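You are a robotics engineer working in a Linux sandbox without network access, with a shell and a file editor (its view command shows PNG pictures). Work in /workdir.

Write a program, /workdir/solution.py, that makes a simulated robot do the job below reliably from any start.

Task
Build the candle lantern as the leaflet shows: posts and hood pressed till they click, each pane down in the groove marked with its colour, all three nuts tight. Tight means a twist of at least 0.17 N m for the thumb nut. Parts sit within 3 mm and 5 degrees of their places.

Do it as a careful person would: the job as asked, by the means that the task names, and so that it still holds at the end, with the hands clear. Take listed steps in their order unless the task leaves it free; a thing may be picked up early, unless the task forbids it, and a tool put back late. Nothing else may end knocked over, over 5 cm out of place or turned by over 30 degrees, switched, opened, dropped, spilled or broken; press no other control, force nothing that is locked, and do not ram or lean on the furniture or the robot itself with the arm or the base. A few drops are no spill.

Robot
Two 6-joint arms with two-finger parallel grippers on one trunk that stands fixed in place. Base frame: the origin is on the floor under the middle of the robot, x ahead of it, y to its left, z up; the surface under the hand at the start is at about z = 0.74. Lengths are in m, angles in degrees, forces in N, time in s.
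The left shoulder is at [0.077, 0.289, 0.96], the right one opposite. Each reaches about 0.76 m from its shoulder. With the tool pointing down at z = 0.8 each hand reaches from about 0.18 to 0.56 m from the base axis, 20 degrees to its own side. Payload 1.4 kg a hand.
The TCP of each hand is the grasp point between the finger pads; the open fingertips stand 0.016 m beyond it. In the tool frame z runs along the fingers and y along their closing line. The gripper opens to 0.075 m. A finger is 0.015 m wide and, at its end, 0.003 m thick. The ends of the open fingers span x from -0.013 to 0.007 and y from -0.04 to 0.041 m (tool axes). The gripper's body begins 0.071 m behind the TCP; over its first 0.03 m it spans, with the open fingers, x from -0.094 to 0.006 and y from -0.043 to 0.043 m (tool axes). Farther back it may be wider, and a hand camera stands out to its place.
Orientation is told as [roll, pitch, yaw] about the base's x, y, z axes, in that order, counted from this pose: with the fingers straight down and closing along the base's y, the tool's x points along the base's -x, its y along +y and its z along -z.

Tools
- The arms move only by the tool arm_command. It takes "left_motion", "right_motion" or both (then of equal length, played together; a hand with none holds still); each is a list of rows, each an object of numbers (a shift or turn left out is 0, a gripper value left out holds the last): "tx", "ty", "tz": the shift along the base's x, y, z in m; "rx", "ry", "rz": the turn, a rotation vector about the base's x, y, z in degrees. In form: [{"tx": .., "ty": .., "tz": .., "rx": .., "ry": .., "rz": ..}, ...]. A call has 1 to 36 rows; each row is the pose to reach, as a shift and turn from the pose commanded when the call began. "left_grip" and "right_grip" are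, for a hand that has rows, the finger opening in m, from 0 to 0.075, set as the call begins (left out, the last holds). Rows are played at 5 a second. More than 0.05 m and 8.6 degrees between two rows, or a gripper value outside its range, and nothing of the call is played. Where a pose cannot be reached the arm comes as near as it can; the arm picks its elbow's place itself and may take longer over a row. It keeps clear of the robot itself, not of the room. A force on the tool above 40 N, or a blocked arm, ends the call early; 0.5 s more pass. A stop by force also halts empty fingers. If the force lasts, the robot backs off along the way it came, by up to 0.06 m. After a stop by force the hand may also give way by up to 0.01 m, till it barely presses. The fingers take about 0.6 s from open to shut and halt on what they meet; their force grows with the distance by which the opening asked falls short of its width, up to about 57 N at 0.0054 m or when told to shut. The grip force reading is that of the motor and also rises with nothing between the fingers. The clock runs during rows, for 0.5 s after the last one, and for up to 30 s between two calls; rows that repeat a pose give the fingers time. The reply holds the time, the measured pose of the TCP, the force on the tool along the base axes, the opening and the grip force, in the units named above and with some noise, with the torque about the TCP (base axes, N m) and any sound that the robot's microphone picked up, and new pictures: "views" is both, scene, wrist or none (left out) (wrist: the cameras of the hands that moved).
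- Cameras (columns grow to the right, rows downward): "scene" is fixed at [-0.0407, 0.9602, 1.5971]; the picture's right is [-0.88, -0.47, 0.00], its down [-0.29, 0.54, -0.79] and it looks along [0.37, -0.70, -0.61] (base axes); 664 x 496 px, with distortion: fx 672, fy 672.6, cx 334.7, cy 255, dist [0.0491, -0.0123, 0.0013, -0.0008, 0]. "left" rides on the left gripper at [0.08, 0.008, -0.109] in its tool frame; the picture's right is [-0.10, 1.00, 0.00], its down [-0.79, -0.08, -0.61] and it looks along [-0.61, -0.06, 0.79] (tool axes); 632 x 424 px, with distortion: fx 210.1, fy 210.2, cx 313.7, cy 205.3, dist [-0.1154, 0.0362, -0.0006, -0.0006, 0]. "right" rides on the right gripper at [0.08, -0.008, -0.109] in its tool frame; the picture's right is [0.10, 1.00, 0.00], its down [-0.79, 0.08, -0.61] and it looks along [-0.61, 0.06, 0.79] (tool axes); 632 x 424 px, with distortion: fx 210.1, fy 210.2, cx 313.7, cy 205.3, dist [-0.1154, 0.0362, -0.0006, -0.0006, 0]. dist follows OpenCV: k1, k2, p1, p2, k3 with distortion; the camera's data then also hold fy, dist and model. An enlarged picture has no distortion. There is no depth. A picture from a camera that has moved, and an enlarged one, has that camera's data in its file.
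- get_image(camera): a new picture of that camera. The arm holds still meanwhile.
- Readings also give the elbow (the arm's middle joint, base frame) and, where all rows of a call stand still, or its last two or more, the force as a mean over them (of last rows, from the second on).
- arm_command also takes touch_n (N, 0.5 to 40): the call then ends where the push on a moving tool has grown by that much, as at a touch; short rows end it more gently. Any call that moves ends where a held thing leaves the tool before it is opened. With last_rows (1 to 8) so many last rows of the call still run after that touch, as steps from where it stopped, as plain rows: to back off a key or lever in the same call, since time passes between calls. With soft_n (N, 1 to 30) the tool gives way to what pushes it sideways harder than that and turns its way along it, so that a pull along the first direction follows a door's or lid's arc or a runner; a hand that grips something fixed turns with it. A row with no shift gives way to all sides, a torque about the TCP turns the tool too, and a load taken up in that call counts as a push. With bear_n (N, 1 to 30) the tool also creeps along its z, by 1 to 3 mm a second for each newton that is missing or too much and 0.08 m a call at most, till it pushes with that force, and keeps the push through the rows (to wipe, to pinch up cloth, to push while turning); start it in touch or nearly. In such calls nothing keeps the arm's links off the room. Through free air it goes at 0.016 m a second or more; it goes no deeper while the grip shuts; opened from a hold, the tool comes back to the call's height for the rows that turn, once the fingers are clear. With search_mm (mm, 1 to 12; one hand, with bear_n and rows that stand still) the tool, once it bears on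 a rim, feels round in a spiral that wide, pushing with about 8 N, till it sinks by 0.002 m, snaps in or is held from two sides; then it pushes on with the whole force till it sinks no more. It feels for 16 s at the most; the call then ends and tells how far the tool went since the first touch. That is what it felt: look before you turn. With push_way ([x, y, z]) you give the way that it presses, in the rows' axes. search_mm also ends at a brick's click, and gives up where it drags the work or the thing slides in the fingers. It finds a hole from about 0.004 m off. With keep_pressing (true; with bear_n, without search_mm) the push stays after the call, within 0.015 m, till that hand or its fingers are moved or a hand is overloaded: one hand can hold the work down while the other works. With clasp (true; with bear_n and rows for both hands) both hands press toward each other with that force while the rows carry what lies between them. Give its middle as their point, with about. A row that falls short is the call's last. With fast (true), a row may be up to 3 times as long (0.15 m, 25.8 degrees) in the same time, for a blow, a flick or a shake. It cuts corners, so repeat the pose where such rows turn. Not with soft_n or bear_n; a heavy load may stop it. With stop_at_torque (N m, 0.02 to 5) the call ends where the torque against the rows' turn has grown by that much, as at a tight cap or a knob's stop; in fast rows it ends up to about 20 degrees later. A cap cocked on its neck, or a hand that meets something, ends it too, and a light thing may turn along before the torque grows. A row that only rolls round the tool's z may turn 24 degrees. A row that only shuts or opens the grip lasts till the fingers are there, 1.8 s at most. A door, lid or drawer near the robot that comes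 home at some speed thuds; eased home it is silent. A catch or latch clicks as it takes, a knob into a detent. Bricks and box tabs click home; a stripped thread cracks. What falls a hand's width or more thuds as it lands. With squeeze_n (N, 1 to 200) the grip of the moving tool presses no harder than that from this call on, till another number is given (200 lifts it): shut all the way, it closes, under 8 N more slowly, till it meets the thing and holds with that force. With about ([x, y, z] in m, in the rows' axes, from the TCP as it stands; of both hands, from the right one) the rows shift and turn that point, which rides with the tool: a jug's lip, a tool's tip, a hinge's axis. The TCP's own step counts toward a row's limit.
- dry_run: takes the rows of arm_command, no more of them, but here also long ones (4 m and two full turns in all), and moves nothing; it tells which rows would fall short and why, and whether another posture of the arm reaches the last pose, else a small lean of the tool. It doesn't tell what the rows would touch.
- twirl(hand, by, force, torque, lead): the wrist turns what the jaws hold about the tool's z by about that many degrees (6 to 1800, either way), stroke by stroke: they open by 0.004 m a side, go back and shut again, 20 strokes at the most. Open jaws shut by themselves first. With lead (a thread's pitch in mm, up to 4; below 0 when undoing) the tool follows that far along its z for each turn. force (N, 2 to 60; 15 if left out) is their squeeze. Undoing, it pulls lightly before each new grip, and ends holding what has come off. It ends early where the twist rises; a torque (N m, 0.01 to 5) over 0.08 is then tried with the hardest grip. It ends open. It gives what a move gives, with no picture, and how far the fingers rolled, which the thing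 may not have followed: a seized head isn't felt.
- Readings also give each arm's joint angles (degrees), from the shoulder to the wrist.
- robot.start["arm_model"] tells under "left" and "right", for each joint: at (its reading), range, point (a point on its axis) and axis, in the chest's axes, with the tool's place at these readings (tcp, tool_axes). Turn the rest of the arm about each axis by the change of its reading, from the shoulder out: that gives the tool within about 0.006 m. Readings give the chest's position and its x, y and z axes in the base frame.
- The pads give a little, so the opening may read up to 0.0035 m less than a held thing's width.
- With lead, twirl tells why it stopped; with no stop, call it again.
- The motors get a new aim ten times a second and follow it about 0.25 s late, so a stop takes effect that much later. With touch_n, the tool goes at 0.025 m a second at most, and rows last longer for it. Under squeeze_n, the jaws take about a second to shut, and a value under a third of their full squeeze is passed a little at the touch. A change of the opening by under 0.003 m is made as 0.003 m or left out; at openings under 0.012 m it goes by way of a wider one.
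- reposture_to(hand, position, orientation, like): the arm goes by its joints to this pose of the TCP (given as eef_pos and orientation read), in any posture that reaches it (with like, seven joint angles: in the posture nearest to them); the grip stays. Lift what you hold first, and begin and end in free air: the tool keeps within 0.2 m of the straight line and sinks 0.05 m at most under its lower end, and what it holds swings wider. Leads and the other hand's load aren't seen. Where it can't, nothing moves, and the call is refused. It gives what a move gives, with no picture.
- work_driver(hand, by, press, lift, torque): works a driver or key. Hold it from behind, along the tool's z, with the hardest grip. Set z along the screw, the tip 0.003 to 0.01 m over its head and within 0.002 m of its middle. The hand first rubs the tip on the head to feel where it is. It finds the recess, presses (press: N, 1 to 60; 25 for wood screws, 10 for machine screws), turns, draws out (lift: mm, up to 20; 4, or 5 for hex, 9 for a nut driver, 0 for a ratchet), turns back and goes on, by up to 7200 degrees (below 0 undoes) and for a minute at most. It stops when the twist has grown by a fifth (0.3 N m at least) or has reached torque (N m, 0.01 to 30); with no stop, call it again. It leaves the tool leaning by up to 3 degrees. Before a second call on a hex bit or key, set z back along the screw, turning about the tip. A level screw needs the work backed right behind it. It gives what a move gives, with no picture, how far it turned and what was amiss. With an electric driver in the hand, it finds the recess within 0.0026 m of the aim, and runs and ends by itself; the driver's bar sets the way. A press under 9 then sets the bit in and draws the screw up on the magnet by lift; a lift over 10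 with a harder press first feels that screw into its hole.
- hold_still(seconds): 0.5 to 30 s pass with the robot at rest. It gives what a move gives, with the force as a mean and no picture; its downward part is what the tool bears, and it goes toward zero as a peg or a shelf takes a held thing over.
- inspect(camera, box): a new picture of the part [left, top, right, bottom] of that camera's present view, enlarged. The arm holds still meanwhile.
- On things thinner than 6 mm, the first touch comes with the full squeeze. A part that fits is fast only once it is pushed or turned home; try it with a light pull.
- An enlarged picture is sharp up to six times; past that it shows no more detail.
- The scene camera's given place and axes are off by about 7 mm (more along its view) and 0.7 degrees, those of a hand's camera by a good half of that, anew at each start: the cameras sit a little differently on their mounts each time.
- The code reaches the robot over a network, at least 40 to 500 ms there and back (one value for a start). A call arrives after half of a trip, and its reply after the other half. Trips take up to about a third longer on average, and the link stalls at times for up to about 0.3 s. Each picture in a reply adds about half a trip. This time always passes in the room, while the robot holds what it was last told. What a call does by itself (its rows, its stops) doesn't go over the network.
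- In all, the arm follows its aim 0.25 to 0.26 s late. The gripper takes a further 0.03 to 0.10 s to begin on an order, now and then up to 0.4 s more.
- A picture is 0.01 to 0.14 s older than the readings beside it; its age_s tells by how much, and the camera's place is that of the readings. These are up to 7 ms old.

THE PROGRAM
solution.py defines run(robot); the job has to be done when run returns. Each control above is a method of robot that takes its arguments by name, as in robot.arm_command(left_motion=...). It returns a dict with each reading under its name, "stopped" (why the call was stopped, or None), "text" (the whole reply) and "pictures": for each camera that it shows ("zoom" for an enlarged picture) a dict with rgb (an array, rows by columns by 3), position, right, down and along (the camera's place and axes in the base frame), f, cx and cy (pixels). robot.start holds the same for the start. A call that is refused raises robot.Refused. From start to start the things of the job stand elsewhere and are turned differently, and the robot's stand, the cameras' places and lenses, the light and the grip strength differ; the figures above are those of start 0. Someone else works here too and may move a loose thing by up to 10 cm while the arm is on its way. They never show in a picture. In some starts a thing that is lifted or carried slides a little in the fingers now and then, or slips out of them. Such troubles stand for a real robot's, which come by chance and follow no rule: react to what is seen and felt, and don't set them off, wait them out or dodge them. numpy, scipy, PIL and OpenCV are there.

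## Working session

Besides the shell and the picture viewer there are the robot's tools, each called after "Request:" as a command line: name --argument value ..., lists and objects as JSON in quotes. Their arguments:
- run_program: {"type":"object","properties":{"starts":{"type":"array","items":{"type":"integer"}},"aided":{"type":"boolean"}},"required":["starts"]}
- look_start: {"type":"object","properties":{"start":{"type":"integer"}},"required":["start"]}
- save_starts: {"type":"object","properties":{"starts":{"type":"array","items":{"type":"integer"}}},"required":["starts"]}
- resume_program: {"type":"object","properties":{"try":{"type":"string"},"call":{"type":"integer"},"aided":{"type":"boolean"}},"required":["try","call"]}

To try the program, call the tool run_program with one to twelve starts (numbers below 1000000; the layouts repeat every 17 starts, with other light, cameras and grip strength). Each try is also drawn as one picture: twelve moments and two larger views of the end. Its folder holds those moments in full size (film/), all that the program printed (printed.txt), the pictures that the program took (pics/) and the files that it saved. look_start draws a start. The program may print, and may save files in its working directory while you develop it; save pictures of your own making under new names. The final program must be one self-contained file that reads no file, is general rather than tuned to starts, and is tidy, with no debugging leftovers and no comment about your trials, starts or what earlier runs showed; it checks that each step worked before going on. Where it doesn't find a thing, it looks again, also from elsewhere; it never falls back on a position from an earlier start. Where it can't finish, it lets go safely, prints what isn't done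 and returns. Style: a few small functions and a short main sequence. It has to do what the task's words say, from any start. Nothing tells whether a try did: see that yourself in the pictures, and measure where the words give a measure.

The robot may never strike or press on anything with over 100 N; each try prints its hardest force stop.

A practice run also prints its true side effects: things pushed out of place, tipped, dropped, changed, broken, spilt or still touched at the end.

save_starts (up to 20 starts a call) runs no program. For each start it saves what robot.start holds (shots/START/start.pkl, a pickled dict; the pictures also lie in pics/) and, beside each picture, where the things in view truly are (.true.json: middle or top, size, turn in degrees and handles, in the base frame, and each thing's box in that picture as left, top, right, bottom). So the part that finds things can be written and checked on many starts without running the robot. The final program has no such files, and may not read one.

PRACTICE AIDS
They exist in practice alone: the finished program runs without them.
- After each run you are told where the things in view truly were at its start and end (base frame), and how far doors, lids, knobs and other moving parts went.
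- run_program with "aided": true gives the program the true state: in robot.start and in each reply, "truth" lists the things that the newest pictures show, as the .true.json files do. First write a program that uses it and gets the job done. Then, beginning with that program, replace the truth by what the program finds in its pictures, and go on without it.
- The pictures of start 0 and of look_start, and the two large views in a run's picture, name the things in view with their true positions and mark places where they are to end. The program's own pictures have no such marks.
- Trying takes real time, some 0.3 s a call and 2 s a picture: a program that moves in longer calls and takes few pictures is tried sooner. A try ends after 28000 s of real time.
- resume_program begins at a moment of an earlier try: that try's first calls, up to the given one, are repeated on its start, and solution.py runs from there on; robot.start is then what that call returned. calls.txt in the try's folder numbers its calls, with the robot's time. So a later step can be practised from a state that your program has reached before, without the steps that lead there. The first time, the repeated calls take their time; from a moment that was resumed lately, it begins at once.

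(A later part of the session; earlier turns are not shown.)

```bash
cd /workdir; cat src/h_skills.py src/w_main.py src/y_dev.py src/z_exp.py src/z_nut.py
```

```text
# ---------------------------------------------------------------- taking and putting

def rise_by(arm, height):
    arm.glide(ascent(arm, arm.angles)[:2 + int(height / 0.016)])


def press(arm, point, force):
    """Bear down at a point, without leaning the hand.  Returns whether a click was heard."""
    rest = arm.aiming(arm.angles)
    beyond = arm.bearing(arm.angles, point, -force * UP)
    return arm.play([*np.linspace(arm.aim, rest + beyond, 3 + int(force / 4))[1:], rest + beyond])


def grasp(cell, thing, way):
    """Look at a thing from above, go down to it and shut the fingers on it."""
    arm, grip = way.arm, thing.kind.grip
    thing.put(way.start, thing.parent)
    go_alone(cell, arm, ascent(arm, *arm.way([thing.place @ way.hold]))[:5][-1], grip.width + 0.02)
    view = cell.look(arm, thing.skin, 0.012)
    lean = 1.2 if thing.parent else 0.2
    found = cell.fit(thing, [view], joined(blur_of(view, thing.place), doubt(0.003, 0.0005, lean, 1.5)))
    if found.quality < SEEN:
        raise Trouble(f'the {thing.kind.name} is not where it was')
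    thing.put(found.place, thing.parent)
    tool = thing.place @ way.hold
    arm.glide(ascent(arm, *arm.way([tool]))[3:0:-1])
    for _ in range(3):
        arm.move(tool)
        if norm(gap(arm.place, tool)[:3]) < 0.0013:
            break
    arm.grip(0)
    say('grasped', thing.kind.name, arm.opening)  #DEV
    if not -0.005 < arm.opening - grip.width < 0.003:
        raise Trouble(f'the fingers missed the {thing.kind.name}')
    arm.relax()
    offset = apply(inverse(arm.place), tool[:3, 3]) * (1, 0, 1)
    thing.put(arm.place @ pose(offset) @ inverse(way.hold), arm)


def take(cell, thing, way):
    lift = lift_for(thing)
    grasp(cell, thing, way)
    way.arm.expect_weight(thing.kind.weight)
    way.arm.move(raised(way.arm.place, lift), 0.006)


def release(thing, parent=None):
    arm = thing.parent
    arm.expect_weight(0)
    arm.relax()
    thing.put(thing.place, parent)
    arm.grip(thing.kind.grip.width + 0.012)


def looseness(thing):
    """How far a held thing may have slid and turned between the pads."""
    if thing.kind is BASE:
        return carry(pose(thing.kind.grip.point)) @ doubt(0.002, 0.002, 4, 8)
    return carry(inverse(thing.local)) @ np.diag([0.003, 0.0004, 0.003, 0.006, 0.04, 0.006])


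def see_held(cell, thing):
    found = cell.fit(thing, [cell.look(thing.parent, thing.skin, 0.015)], looseness(thing))
    if found.quality < SEEN:
        raise Trouble(f'the {thing.kind.name} has slipped')
    thing.put(found.place, thing.parent)


def set_down(cell, thing, place):
    """Put a held thing on the table."""
    arm = thing.parent
    see_held(cell, thing)
    travel(cell, arm, *arm.way([raised(place, 0.025) @ inverse(thing.local)]))
    see_held(cell, thing)
    arm.move(raised(place, 0.007) @ inverse(thing.local))
    arm.expect_weight(0)
    arm.move(raised(place, -0.002) @ inverse(thing.local), 0.003, False)
    release(thing)
    thing.put(upright(thing.place))
    rise_by(arm, 0.05)


# ---------------------------------------------------------------- fitting parts to the lantern

def register(cell, view, leads):
    """Make the lantern and a view of it agree, by moving the lantern if the view leads, else the view."""
    lantern = cell.lantern
    spread = joined(blur_of(view, lantern.place), doubt(0.002, 0.001, 0.2, 1))
    found = cell.fit(lantern, [view], spread)
    if found.quality < SEEN:
        return False
    if leads:
        lantern.put(found.place)
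    view.place = lantern.place @ inverse(found.place) @ view.place
    cover = np.linalg.inv(found.firmness + np.linalg.inv(spread @ spread.T))
    view.blur = carry(lantern.place) @ joined(np.linalg.cholesky(cover), doubt(0.0001, 0.0001, 0.02, 0.02))
    return True


def measure(cell, arm, thing):
    """Find a thing's place at the lantern with both hands' cameras, in the frame of the working arm."""
    points = np.r_[cell.lantern.skin[::5], thing.skin[::5]]
    views = [cell.look(camera, points, 0.006) for camera in (arm, cell.other(arm))]
    views = [view for view in views if register(cell, view, view.camera is arm)]
    if not views:
        raise Trouble('the lantern is not where it was')
    spread = looseness(thing) if thing.parent is views[0].camera else doubt(0.003, 0.003, 2, 2)
    firm, slid = (cell.fit(thing, views, joined(share * spread, carry(inverse(thing.place)) @ views[0].blur))
                  for share in (0.25, 1.3))
    found = slid if slid.quality > firm.quality + 0.08 else firm
    if found.quality < SEEN:
        raise Trouble(f'the {thing.kind.name} is not where it should be')
    thing.put(found.place, thing.parent)


def off_seat(cell, thing, seat):
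    """How far a thing is from its seat: sideways, in height, and in degrees."""
    miss = gap(cell.lantern.place @ seat, thing.place)
    say('    off', (miss[:3] * 1e3).round(1), (miss[3:] / DEGREE).round(1))  #DEV
    return norm(miss[:2]), miss[2], norm(miss[3:6 if thing.kind.period else 5]) / DEGREE


def lower_to(cell, thing, seat, height, step=0.006, free=True):
    thing.parent.move(raised(cell.lantern.place @ seat, height) @ inverse(thing.local), step, free)


def enter(cell, thing, seat, mouth):
    """Line a held thing up above a mouth and lower it in; where it stands on the rim, try again."""
    for attempt in range(4):
        for height in (0.008, 0.004, 0.006, 0.003, 0.003):
            lower_to(cell, thing, seat, mouth + height, free=mouth == thing.kind.mouths[0])
            measure(cell, thing.parent, thing)
            aside, _, degrees = off_seat(cell, thing, seat)
            if aside < 0.0011 and degrees < 1.2 and height < 0.007:
                break
        lower_to(cell, thing, seat, max(mouth - 0.007, -0.002), 0.003, False)
        if off_seat(cell, thing, seat)[1] < mouth - 0.003:
            return
        measure(cell, thing.parent, thing); off_seat(cell, thing, seat)  #DEV
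        if attempt == 1: return  #DEV
    raise Trouble(f'the {thing.kind.name} does not go in')


def push_home(cell, thing, seat):
    arm = thing.parent
    lower_to(cell, thing, seat, -0.002, 0.008, False)
    off_seat(cell, thing, seat)  #DEV
    point = apply(thing.place, np.array(thing.kind.grip.point))
    if not thing.kind.clicks:
        press(arm, point, 5)
    elif not any(press(arm, point, force) for force in (11, 14, 17, 20, 24, 29)):
        raise Trouble(f'the {thing.kind.name} does not click')
    off_seat(cell, thing, seat)  #DEV


def insert(cell, thing, way):
    """Take a thing and lower it into the seat at the end of its way."""
    kind, arm, seat = thing.kind, way.arm, inverse(cell.lantern.place) @ way.end
    rise = kind.mouths[0] + HOVER
    take(cell, thing, way)
    travel(cell, arm, *arm.way([raised(way.end, rise) @ inverse(thing.local)]))
    travel(cell, cell.other(arm), viewpoint(cell, thing, way, rise), WIDE)
    measure(cell, arm, thing)
    off_seat(cell, thing, seat)  #DEV
    for mouth in kind.mouths:
        enter(cell, thing, seat, mouth)
    push_home(cell, thing, seat)
    release(thing)
    rise_by(arm, 0.03)
    measure(cell, arm, thing)
    aside, height, degrees = off_seat(cell, thing, seat)
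    say('SEATED', kind.name, (inverse(cell.lantern.place) @ thing.place)[:3, 3])  #DEV
    thing.put(cell.lantern.place @ seat, cell.lantern)
    cell.lantern.put(upright(cell.lantern.place))


# ---------------------------------------------------------------- the job

def move_aside(cell, thing, kept_free=np.zeros((0, 3))):
    """Put a loose thing down at a free spot in easy reach."""
    ways = [plan(cell, thing, spot, 0.02) for spot in itertools.islice(free_spots(cell, thing, kept_free), 3)]
    way = min(ways, key=lambda way: way.cost)
    say('aside', thing.kind.name, [round(w.cost, 2) for w in ways], way.end[:2, 3])  #DEV
    take(cell, thing, way)
    set_down(cell, thing, way.end)


def set_up_base(cell):
    base, goal = cell.lantern, station(cell)
    area = footprint(goal)
    for thing in cell.things:
        if thing.kind in LOOSE and clearance(thing.skin, area).min() < 0.02:
            move_aside(cell, thing, area)
    way = plan(cell, base, goal, 0.025)
    say('BASE WAY', way.cost, way.tilt, way.arm.name, gap(way.start, way.end))  #DEV
    take(cell, base, way)
    set_down(cell, base, way.end)
    say('BASE GOAL', goal[:2, 3], heading(way.end[:3, 0]))  #DEV
    for view in close_views(cell, base):
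        found = cell.fit(base, [view], joined(blur_of(view, base.place), doubt(0.006, 0.0005, 0.1, 5)))
        if found.quality > SURE:
            base.put(upright(found.place))
            return sort_colours(cell)
    raise Trouble('base lost')


def open_seats(cell, kind):
    """The seats that still lack their part, the farthest from the left arm first."""
    taken = [child.local[:3, 3] for child in cell.lantern.children if child.kind is kind and child.done]
    seats = [seat for seat in SEATS[kind] if all(norm(seat[:3, 3] - place) > 0.01 for place in taken)]
    return sorted(seats, key=lambda seat: -norm((cell.lantern.place @ seat - cell.arms[0].shoulder)[:3, 3]))


def part_for(cell, kind, seat):
    """The nearest loose part that suits a seat."""
    parts = [thing for thing in cell.all(kind) if not thing.done]
    if kind is PANE:
        parts = [pane for pane in parts if pane.orange == cell.marks[round(heading(seat[:3, 3])) % 360]]
    return min(parts, key=lambda thing: norm((thing.place - cell.lantern.place @ seat)[:3, 3]))


def plan_to(cell, thing, seat):
    return plan(cell, thing, cell.lantern.place @ seat, thing.kind.mouths[0] + HOVER)


def pass_over(cell, pane, seat):
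    """Stand a pane in a slot from which the other hand can take it to its own."""
    place, parent, options = pane.place, pane.parent, []
    for slot in open_seats(cell, PANE):
        first = plan_to(cell, pane, slot)
        pane.put(cell.lantern.place @ slot)
        options.append((first.cost + plan_to(cell, pane, seat).cost, first))
        pane.put(place, parent)
    insert(cell, pane, min(options, key=lambda option: option[0])[1])


def install(cell, thing, seat):
    way = plan_to(cell, thing, seat)
    say('PLAN', thing.kind.name, way.cost, way.tilt)  #DEV
    if way.tilt > (50 if thing.kind in (HOOD, FRAME, ROOF, SLEEVE, POST) else 42):
        if thing.kind is PANE:
            pass_over(cell, thing, seat)
        elif not thing.parent:
            move_aside(cell, thing)
        way = plan_to(cell, thing, seat)
    if not way.arm:
        raise Trouble(f'no way to bring the {thing.kind.name} to its place')
    say('WAY', way.cost, way.arm.name, way.tilt)  #DEV
    insert(cell, thing, way)
    thing.done = True


def build(cell):
    for kind in SEATS:
        for seat in open_seats(cell, kind):
            install(cell, part_for(cell, kind, seat), seat)
            checkpoint(cell, kind.name)  #DEV


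# ---- development harness (not in the final program)
import pickle, time, os, sys, traceback
np.set_printoptions(precision=4, suppress=True, linewidth=200)
cv2.setNumThreads(1)
class Dev: log=None; n=0; pics=0; fits=0; t=0; out='.'; stop=()
def say(*a):
    if Dev.log is None: Dev.log=open(Dev.out+'/log.txt','w',buffering=1)
    print(f'[c{Dev.n} {Dev.t:.0f}s cpu{time.process_time():.0f}]',*a,file=Dev.log)
class Tap:
    def __init__(s,robot):
        s.robot,s.start,s.Refused=robot,robot.start,robot.Refused;s.f=open('tape.pkl','wb');s.dump(('start',{},robot.start))
    def dump(s,x):
        name,k,r=x;r=dict(r);r['pictures']={c:{**p,'rgb':cv2.imencode('.png',p['rgb'],[cv2.IMWRITE_PNG_COMPRESSION,1])[1]} for c,p in r.get('pictures',{}).items()}
        pickle.dump((name,k,r),s.f);s.f.flush()
    def __getattr__(s,name):
        if name.startswith('__'): raise AttributeError(name)
        def call(**k):
            Dev.n+=1;r=getattr(s.robot,name)(**k);s.dump((name,k,r));Dev.t=r.get('time_s',Dev.t)
            extra=[l for l in r.get('text','').split('\n') if not l.startswith(('left_','right_','chest','time_s')) and l.strip() and 'allow a turn' not in l]
            if name!='inspect' and extra: say('   TEXT',extra)
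            return r
        return call
def overlay(view,shape,place,hiders,guess=None):
    im=(np.sqrt(view.light)**.8*255).astype('u1')
    for T,c in ((guess,(80,80,255)),(place,None)):
        if T is None: continue
        o=Outline(view,shape,T,hiders)
        if len(o.points):
            for u,w in zip(o.drawn(T)[0],o.measure(T,1)[2]): cv2.circle(im,tuple(np.round(u*16).astype(int).tolist()),10,c or ((0,255,0) if w>.3 else (255,0,0)),-1,cv2.LINE_AA,4)
    return im if view.camera.name=='scene' else im[::-1,::-1]
_fit=fit
def fit(views,shape,guess,spread,hiders=()):
    f=_fit(views,shape,guess,spread,hiders);Dev.fits+=1;fr=sys._getframe(1)
    thing=fr.f_locals.get('thing');who=fr.f_code.co_name
    while who in('fit','<listcomp>','<genexpr>'): fr=fr.f_back;who=fr.f_code.co_name;thing=thing or fr.f_locals.get('thing')
    d=guess[:3,:3]@gap(guess,f.place).reshape(2,3).T
    say(f'  fit#{Dev.fits} {who} {thing.kind.name if thing else ""} {"+".join(v.camera.name for v in views)} q={f.quality:.2f} at',f.place[:3,3].round(4),'d',(d[:,0]*1e3).round(1),(d[:,1]/DEGREE).round(1))
    os.makedirs(Dev.out+'/fits',exist_ok=True)
    cv2.imwrite(f'{Dev.out}/fits/{Dev.fits:03d}.jpg',np.hstack([cv2.resize(overlay(v,shape,f.place,hiders),(632,421)) for v in views])[...,::-1],[cv2.IMWRITE_JPEG_QUALITY,88])
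    return f
def dump_cell(cell,name):
    keep=[(c,c.robot,c.lens) for c in (cell.scene,*cell.arms)];kinds=[(t,t.kind) for t in cell.things]
    for c,_,l in keep: c.robot=None;c.lens={**l,'rgb':l['rgb'][...,:0]}
    class P(pickle.Pickler):
        def persistent_id(s,o):
            if isinstance(o,Kind): return ('kind',o.name)
            if isinstance(o,type) and o.__name__ in('Cell','Arm','Camera','Thing','Sighting'): return ('class',o.__name__)
    P(open(f'{Dev.out}/{name}.cell','wb')).dump(cell)
    for c,r,l in keep: c.robot=r;c.lens=l
def load_cell(path,robot=None):
    class U(pickle.Unpickler):
        def persistent_load(s,p): return globals()[p[1]] if p[0]=='class' else next(k for k in globals().values() if isinstance(k,Kind) and k.name==p[1])
    cell=U(open(path,'rb')).load()
    for c in (cell.scene,*cell.arms): c.robot=robot
    return cell
def checkpoint(cell,name):
    dump_cell(cell,f'ck{Dev.n:04d}');say('CHECKPOINT',Dev.n,name)
    if name in Dev.stop: raise SystemExit
def begin(robot):
    "cell from scratch, or from the checkpoint that tmp/resume.txt names"
    if robot.start['time_s']==0: return None
    run,n=open('/workdir/tmp/resume.txt').read().split();Dev.n=int(n)
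    cell=load_cell(f'/workdir/runs/{run}/ck{Dev.n:04d}.cell',robot)
    for a in cell.arms: a.read(robot.start)
    return cell
def dump_any(obj,cell,path):
    keep=[(c,c.robot,c.lens) for c in (cell.scene,*cell.arms)]
    for c,_,l in keep: c.robot=None;c.lens={**l,'rgb':l['rgb'][...,:0]}
    class P(pickle.Pickler):
        def persistent_id(s,o):
            if isinstance(o,Kind): return ('kind',o.name)
            if isinstance(o,type) and o.__name__ in('Cell','Arm','Camera','Thing','Sighting','View','Solid','Shape','Fit'): return ('class',o.__name__)
    P(open(path,'wb')).dump(obj)
    for c,r,l in keep: c.robot=r;c.lens=l
def load_any(path):
    class U(pickle.Unpickler):
        def persistent_load(s,p): return globals()[p[1]] if p[0]=='class' else next(k for k in globals().values() if isinstance(k,Kind) and k.name==p[1])
    return U(open(path,'rb')).load()
def run(robot):
    robot=Tap(robot);Dev.stop=open('/workdir/tmp/stop.txt').read().split()
    cell=None
    try:
        cell=begin(robot)
        if not cell:
            cell=Cell(robot);survey(cell);cell.ready=False
            for t in cell.things:
                if not t.parent: say(t.kind.name,t.place[:3,3],round(heading(t.place[:3,0]),1))
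            checkpoint(cell,'survey')
        if not cell.ready:
            set_up_base(cell);cell.ready=True;checkpoint(cell,'base')
        build(cell)
    except SystemExit: pass
    except Exception:
        say(traceback.format_exc());cell and dump_cell(cell,'crash');print(traceback.format_exc()[-200:])
def stroke(cell, arm, nut, place, hold):
    obstacles, runs = cell.obstacles([nut]), [[]]
    for angle in range(0, 720, 8):
        angles = arm.solve(place @ turned(-angle) @ hold)
        if angles is not None and strain(angles) < 2.5 and crowding(arm.places(angles), 0.035, obstacles) < np.inf:
            runs[-1].append(angles)
        else:
            runs.append([])
    return max(runs, key=len)
def wrench(arm,point,lead):
    P=arm.places(arm.angles);ax=joint_axes(P);J=np.c_[np.cross(ax,point-P[:6,:3,3]),ax]
    return np.linalg.solve(J,STIFFNESS*(arm.aim-arm.aiming(arm.angles,lead)))
def turn(arm,path,point,force,**k):
    aims,lead=arm.leading(path)
    arm.play([a+arm.bearing(p,point,-force*UP) for a,p in zip(aims,path)])
    arm.command([{},{},{}])
    say('  turn',len(path),'wrench',wrench(arm,point,lead).round(2),'ft',arm.reply[arm.name+'_wrist_force'],arm.reply[arm.name+'_ft_torque'],'miss',((path[-1]-arm.angles)/DEGREE).round(1),'open',arm.opening,arm.reply[arm.name+'_grasp_force'])
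    return wrench(arm,point,lead)[5],lead
def nut_exp(cell,seat,squeeze,limit):
    nut=part_for(cell,NUT,seat);way=plan_to(cell,nut,seat);say('NUT WAY',way.cost,way.tilt)
    if way.tilt>34: move_aside(cell,nut);way=plan_to(cell,nut,seat)
    arm=way.arm;seat=inverse(cell.lantern.place)@way.end;rise=NUT.mouths[0]+HOVER
    take(cell,nut,way)
    travel(cell, arm, *arm.way([raised(way.end, rise) @ inverse(nut.local)]))
    travel(cell, cell.other(arm), viewpoint(cell, nut, way, rise), WIDE)
    measure(cell,arm,nut)
    for height in (0.008, 0.004, 0.006, 0.003, 0.003):
        lower_to(cell, nut, seat, NUT.mouths[0] + height);measure(cell, arm, nut)
        aside, _, degrees = off_seat(cell, nut, seat)
        if aside < 0.0009 and degrees < 1.2 and height < 0.007: break
    lower_to(cell,nut,seat,.002,.003,False);measure(cell,arm,nut);h=off_seat(cell,nut,seat)[1]
    park(cell,cell.other(arm))
    place=raised(cell.lantern.place@seat,h);point=place[:3,3]+.009*UP
    path=stroke(cell,arm,nut,place,inverse(nut.local));k=int(np.argmin(norm(np.array(path)-arm.angles)))
    say('stroke',len(path),k)
    def height():
        view=cell.look(arm,np.r_[nut.skin,cell.lantern.skin[::5]],.006);register(cell,view,True)
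        view=cell.look(arm,nut.skin,.02)
        f=cell.fit(nut,[view],doubt(.001,.002,1,1));nut.put(f.place,nut.parent);say('HEIGHT');return off_seat(cell,nut,seat)[1]
    turn(arm,path[k::-1],point,2);height()
    turn(arm,path,point,2);height()
    release(nut);height()
    path=None
    for count in range(26):
        if count%3==0:
            path=stroke(cell,arm,nut,raised(cell.lantern.place@seat,max(0,off_seat(cell,nut,seat)[1]-.002)),way.hold)
        arm.glide(path[::-1]);height()
        arm.grip(0,squeeze)
        tw,lead=turn(arm,path,point,1 if count<3 else 0)
        arm.grip(.036)
        if tw<-.1 and count>2: break
    arm.glide(path[:len(path)//2:-1]);height()
    arm.grip(0)
    tool=arm.place
    for a in range(1,25):
        goal=arm.solve(pose(point)@turned(-a)@pose(-point)@tool)
        if a==1: lead=np.sign(path[len(path)//2+1]-path[len(path)//2])
        arm.play([arm.aiming(goal,lead)]*3)
        w=wrench(arm,point,lead)
        say('  tighten',a,'went %.1f'%(spin_vector(arm.place@inverse(tool))[2]/DEGREE),w.round(2),'ft',arm.reply[arm.name+'_wrist_force'],arm.reply[arm.name+'_ft_torque'])
        if w[5]<-limit: break
    arm.relax();arm.grip(.037);height();rise_by(arm,.04)
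    nut.put(cell.lantern.place@seat,cell.lantern);nut.done=True;cell.lantern.put(upright(cell.lantern.place))
def run(robot):
    robot=Tap(robot);cell=None
    try:
        cell=begin(robot)
        install(cell,cell.all(ROOF)[0],SEATS[ROOF][0]);checkpoint(cell,'roof')
        nut_exp(cell,open_seats(cell,NUT)[0],8,.4);checkpoint(cell,'nut')
        install(cell,cell.all(HOOD)[0],SEATS[HOOD][0]);checkpoint(cell,'hood')
    except Exception:
        say(traceback.format_exc());cell and dump_cell(cell,'crash');print(traceback.format_exc()[-200:])
```

View /workdir/start0/pics/000_scene.png

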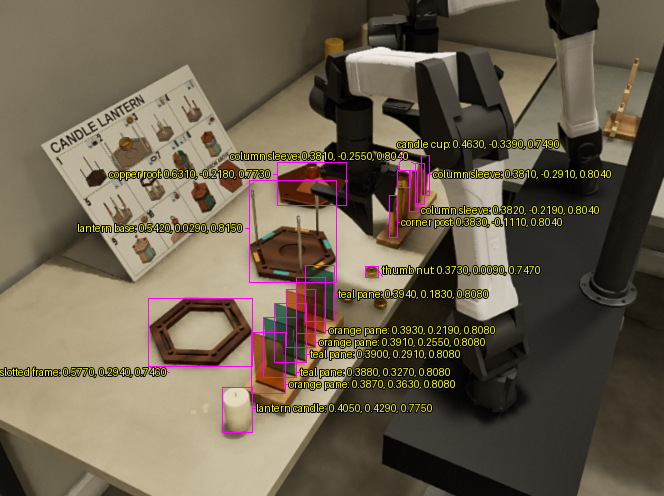

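```bash
cd /workdir; ls runs; for r in runs/016_start3 runs/017_start3 runs/018_start3; do tail -1 $r/log.txt | cut -c1-200; done; grep -h "grasped" runs/01[5-8]*/log.txt | awk '{print $(NF-1),$NF}' | sort | uniq -c; grep -h -B3 -A1 "snap\|blocked" runs/01[5-7]*/log.txt | cut -c1-220 | head -90; free -m; nproc
```

```text
002_start3
003_start2
004_start10
004_start2
004_start3
004_start4
005_start2
005_start3
006_start2
007_start10
007_start3
007_start4
008_start3
008_start4
009_start3
009_start4
010_start13
011_start1
011_start9
012_start12
012_start9
013_start12
013_start5
013_start9
014_start9
016_start0
016_start12
016_start3
016_start9
017_start3
018_start3


[c618 1278s cpu31] CHECKPOINT 618 hood
      1 base 0.005
      1 base 0.0052
      1 base 0.0053
      1 candle 0.0385
      1 cup 0.049
      1 cup 0.0492
      1 cup 0.0494
      1 frame 0.0245
      1 hood 0.0418
      1 nut 0.0235
      2 nut 0.0237
      3 nut 0.0238
      7 pane 0.0018
      1 pane 0.0022
      3 post 0.0119
      1 roof 0.0306
      3 sleeve 0.0119
[c292 625s cpu59]     off [0.4 0.1 3.9] [ 0.1 -0.2 -0.2]
[c293 627s cpu59]     glide left miss [-0.03  0.4  -0.17  0.04  0.15  0.23] lead [ 0.2  1.   1.  -1.  -1.   1. ] mm [-0.1 -0.2  2.7] w 0.68
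[c293 627s cpu59]     off [ 0.5 -0.3  0.7] [-0.1 -0.3 -0.3]
[c296 633s cpu59]    TEXT ['heard: snap']
[c296 633s cpu59]     off [-4.4 -0.6 -3.7] [-0.1  0.4 -0.3]
--
[c320 674s cpu63]     off [0.5 0.8 3.6] [-0.1 -0.1  0.1]
[c321 676s cpu63]     glide right miss [ 0.07 -0.12  0.74 -0.74 -0.09 -0.04] lead [-1.   1.   1.  -1.   1.   0.7] mm [0.1 0.5 2.8] w 0.66
[c321 676s cpu63]     off [0.2 0.4 0.8] [0.  0.1 0. ]
[c324 682s cpu63]    TEXT ['heard: snap']
[c324 682s cpu63]     off [-0.5  1.8 -3.6] [0.1 0.2 0.1]
--
[c349 726s cpu66]     off [-0.1 -0.3  3.4] [-0.1  0.1 -0.1]
[c350 727s cpu66]     glide right miss [-0.01  0.16  0.16 -0.14  0.04  0.  ] lead [ 0.2  1.   1.  -1.   1.   0.1] mm [0.3 0.4 2.7] w 0.57
[c350 727s cpu66]     off [ 0.9 -0.1  0.8] [-0.1 -0.2 -0. ]
[c353 733s cpu66]    TEXT ['heard: snap']
[c353 733s cpu66]     off [-4.3  4.8 -6.8] [0.5 0.8 0.4]
               total        used        free      shared  buff/cache   available
Mem:            3984         281        3771          13         111        3702
Swap:              0           0           0
2
```

```bash
cd /workdir; grep -h "SEATED\|WAY\|CHECKPOINT" runs/01[5-8]*/log.txt | cut -c1-150 | head -120; cat dev/world.py; cat dev/replay.py dev/p3.py
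```

```text
[c92 186s cpu32] CHECKPOINT 92 survey
[c124 251s cpu36] BASE WAY 0.10191507016826318 10 left [ 0.0466  0.1075  0.      0.      0.     -1.3914]
[c98 238s cpu33] CHECKPOINT 98 survey
[c114 276s cpu35] BASE WAY 0.35724388941295615 18 left [ 0.148  -0.0113  0.      0.      0.     -0.37  ]
[c137 318s cpu38] CHECKPOINT 137 base
[c137 318s cpu38] WAY 4.913125017667927 right 26
[c166 371s cpu42] SEATED cup [0.     0.     0.0109]
[c166 371s cpu42] CHECKPOINT 166 cup
[c166 371s cpu42] WAY 2.864103554824542 left 34
[c195 430s cpu46] SEATED candle [-0.0004  0.0007  0.014 ]
[c195 430s cpu46] CHECKPOINT 195 candle
[c195 430s cpu46] WAY 0.46118913266500106 right 26
[c221 480s cpu50] SEATED sleeve [-0.0364  0.064   0.0156]
[c221 480s cpu50] CHECKPOINT 221 sleeve
[c221 480s cpu50] WAY 1.2943301363047008 left 42
[c247 534s cpu53] SEATED sleeve [-0.0367 -0.0646  0.0155]
[c247 534s cpu53] CHECKPOINT 247 sleeve
[c247 534s cpu53] WAY 0.47168725415933127 right 26
[c273 586s cpu56] SEATED sleeve [ 0.0744 -0.0008  0.0156]
[c273 586s cpu56] CHECKPOINT 273 sleeve
[c273 586s cpu57] WAY 0.4371103871539018 left 26
[c301 637s cpu60] SEATED post [-0.0741 -0.      0.0069]
[c301 637s cpu60] CHECKPOINT 301 post
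[c301 637s cpu60] WAY 0.06559392076547053 right 10
[c329 686s cpu63] SEATED post [0.0371 0.0638 0.007 ]
[c329 686s cpu63] CHECKPOINT 329 post
[c329 686s cpu63] WAY 0.7256501779457991 right 34
[c358 738s cpu67] SEATED post [ 0.037  -0.0639  0.0068]
[c358 738s cpu67] CHECKPOINT 358 post
[c358 738s cpu67] WAY 1.9749530062636207 left 49
[c399 809s cpu74] SEATED frame [0.     0.0005 0.1117]
[c399 809s cpu74] CHECKPOINT 399 frame
[c471 911s cpu87] SEATED pane [ 0.0595 -0.0356  0.0137]
[c471 911s cpu87] WAY 1.8368871477473498 right 42
[c98 210s cpu34] CHECKPOINT 98 survey
[c129 267s cpu37] BASE WAY 0.15294943713425246 10 left [ 0.0076  0.097   0.      0.      0.     -1.4085]
[c155 309s cpu40] CHECKPOINT 155 base
[c173 344s cpu43] WAY 4.916168979972132 right 26
[c458 899s cpu12] SEATED pane [ 0.0556 -0.0325  0.003 ]
[c458 899s cpu13] WAY 1.8368579252233763 right 42
[c517 989s cpu24] SEATED pane [-0.0547  0.0317 -0.0031]
[c517 989s cpu24] CHECKPOINT 517 pane
[c517 989s cpu24] WAY 1.0625006332935685 left 26
[c560 1065s cpu33] SEATED pane [-0.0549 -0.0316  0.0088]
[c560 1065s cpu33] CHECKPOINT 560 pane
[c560 1065s cpu33] WAY 0.6209584561450031 left 18
[c594 1130s cpu39] SEATED pane [0.     0.0646 0.008 ]
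[c594 1130s cpu39] CHECKPOINT 594 pane
[c594 1130s cpu40] WAY 0.5619893637308542 left 18
[c627 1190s cpu45] SEATED pane [ 0.0001 -0.0642  0.0094]
[c627 1190s cpu45] CHECKPOINT 627 pane
[c627 1190s cpu45] WAY 0.664245676244192 left 18
[c399 0s cpu1] WAY 0.584724541914335 right 26
[c427 862s cpu6] SEATED roof [0.0003 0.001  0.1237]
[c427 862s cpu6] CHECKPOINT 427 roof
[c427 862s cpu7] NUT WAY 0.5033516291299646 10
[c579 1210s cpu24] CHECKPOINT 579 nut
[c579 1210s cpu24] WAY 0.6016554669073172 right 26
[c618 1278s cpu31] SEATED hood [-0.0003 -0.0002  0.1797]
[c618 1278s cpu31] CHECKPOINT 618 hood
from lib import *
import lib,json
class R:
    def __init__(s,k): s.start=pickle.load(open(f'/workdir/shots/{k}/start.pkl','rb'))
    def reposture_to(s,**k): return s.start
    def inspect(s,camera,box):
        p=s.start['pictures'][camera];K=np.array([[p['f'],0,p['cx']],[0,p['f'],p['cy']],[0,0,1]])
        return dict(pictures=dict(zoom={**p,'rgb':cv2.undistort(p['rgb'],K,np.array(p['dist']))}))
Dev.out='/workdir/tmp'
def world(k):
    cell=Cell(R(k));T={}
    for c in ('scene','left','right'):
        for t in json.load(open(f'/workdir/shots/{k}/pics/000_{c}.true.json'))['things']: T[t['name'],tuple(t['centre'])]=t
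    g=lambda n:[t for (m,_),t in T.items() if n in m]
    for n,kind,off in (('lantern base',BASE,0),('copper roof',ROOF,0),('slotted frame',FRAME,0),('candle cup',CUP,0),('lantern candle',CANDLE,0),('thumb nut',NUT,0)):
        for t in g(n): cell.things.append(Thing(kind,standing(t['centre'],t['yaw']+off)))
    P=np.array([t['centre'] for t in g('pane')]);assert len(P)==6
    cell.things+=new_thing(PANE_RACK,standing(P.mean(0),g('pane')[0]['yaw']+90)).family()
    S=np.array([t['centre'] for t in g('sleeve')]);yaw=g('sleeve')[0]['yaw']+90;assert len(S)==3
    cell.things+=new_thing(POST_RACK,standing(S.mean(0),yaw)@pose((0,1.5*PITCH,0))).family()
    find_edge(cell,[cell.look(c,np.array([.4,0,.74]),1) for c in (cell.scene,*cell.arms)])
    return cell
if __name__=='__main__':
  for k in range(17):
    try: c=world(k)
    except AssertionError: print(k,'?');continue
    sk=lambda kind:apply(c.all(kind)[0].place,kind.shape.skin)
    a,b=sk(PANE_RACK),sk(POST_RACK)
    print(k,'edge %.3f'%c.edge,'gap y %.3f %.3f'%(b[:,1].max(),a[:,1].min()),'rack x',a[a[:,1].argmin(),0].round(2),b[b[:,1].argmax(),0].round(2),*[(n.name,c.all(n)[0].place[:2,3].round(2).tolist()) for n in (BASE,ROOF,FRAME,CUP,CANDLE) if c.all(n)])
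"""replay(run): run that run's own solution against its tape; hooks may be set on the namespace"""
import pickle,cv2,os,sys,numpy as np
class Replay:
    class Refused(Exception): pass
    def __init__(s,d):
        s.f=open(f'/workdir/runs/{d}/tape.pkl','rb');s.start=s.next()[2]
    def next(s):
        n,k,r=pickle.load(s.f)
        for p in r.get('pictures',{}).values(): p['rgb']=cv2.imdecode(p['rgb'],1)
        return n,k,r
    def __getattr__(s,name):
        if name.startswith('__'): raise AttributeError(name)
        def call(**k):
            n,kk,r=s.next();assert n==name,(n,name);return r
        return call
def replay(d,hook=None):
    os.makedirs('/workdir/tmp/rp',exist_ok=True);os.chdir('/workdir/tmp/rp')
    import types;m=types.ModuleType('sol');sys.modules['sol']=m
    exec(compile(open(f'/workdir/runs/{d}/solution.py').read(),'sol','exec'),m.__dict__)
    m.Tap.dump=lambda s,x:None
    if hook: hook(m)
    m.run(Replay(d));return m
import replay,cv2,numpy as np,vis,sys,copy,lib
lib.Dev.out='/workdir/tmp/rp2';import os;os.makedirs(lib.Dev.out,exist_ok=True)
def hook(m):
    meas=m.measure;st={};take=m.take
    def tk(cell,thing,way):
        take(cell,thing,way);st['local']=thing.local.copy();print('take')
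    m.take=tk
    def measure(cell,arm,thing):
        look=cell.look;vs=[];m.dump_cell(cell,'x')
        def lk(*a):
            v=look(*a);vs.append(copy.copy(v));return v
        cell.look=lk;meas(cell,arm,thing);del cell.look
        c=lib.load_cell('/workdir/tmp/rp/x.cell');t=c.things[cell.things.index(thing)];A=c.arms[cell.arms.index(arm)]
        held=isinstance(t.parent,lib.Arm)
        if held: t.local=st['local']
        else: t.put(st['last'])
        for v,a in zip(vs,(A,c.other(A))): v.camera=a;a.angles=v.posture[0];v.maps={}
        c.look=lambda cam,*a: vs[cam is not A]
        qs=[];ft=c.fit
        def fit(th,*a):
            f=ft(th,*a)
            if th is t: qs.append(f'{f.quality:.2f} {(m.gap(t.place,f.place)[:3]*1e3).round(1)}')
            return f
        c.fit=fit
        lib.measure(c,A,t)
        seat=min([c.lantern.place@s@m.turned(a) for s in lib.SEATS[lib.PANE] for a in (0,180)],key=lambda s:m.norm(m.gap(s,t.place)*(10,10,0,1,1,1)))
        if held: st['local']=t.local;st['last']=seat
        g=m.gap(seat,t.place);print(m.Dev.n,(g[:3]*1e3).round(1),(g[3:]/m.DEGREE).round(1),*qs)
    m.measure=measure
m=replay.replay('017_start3',hook)
```

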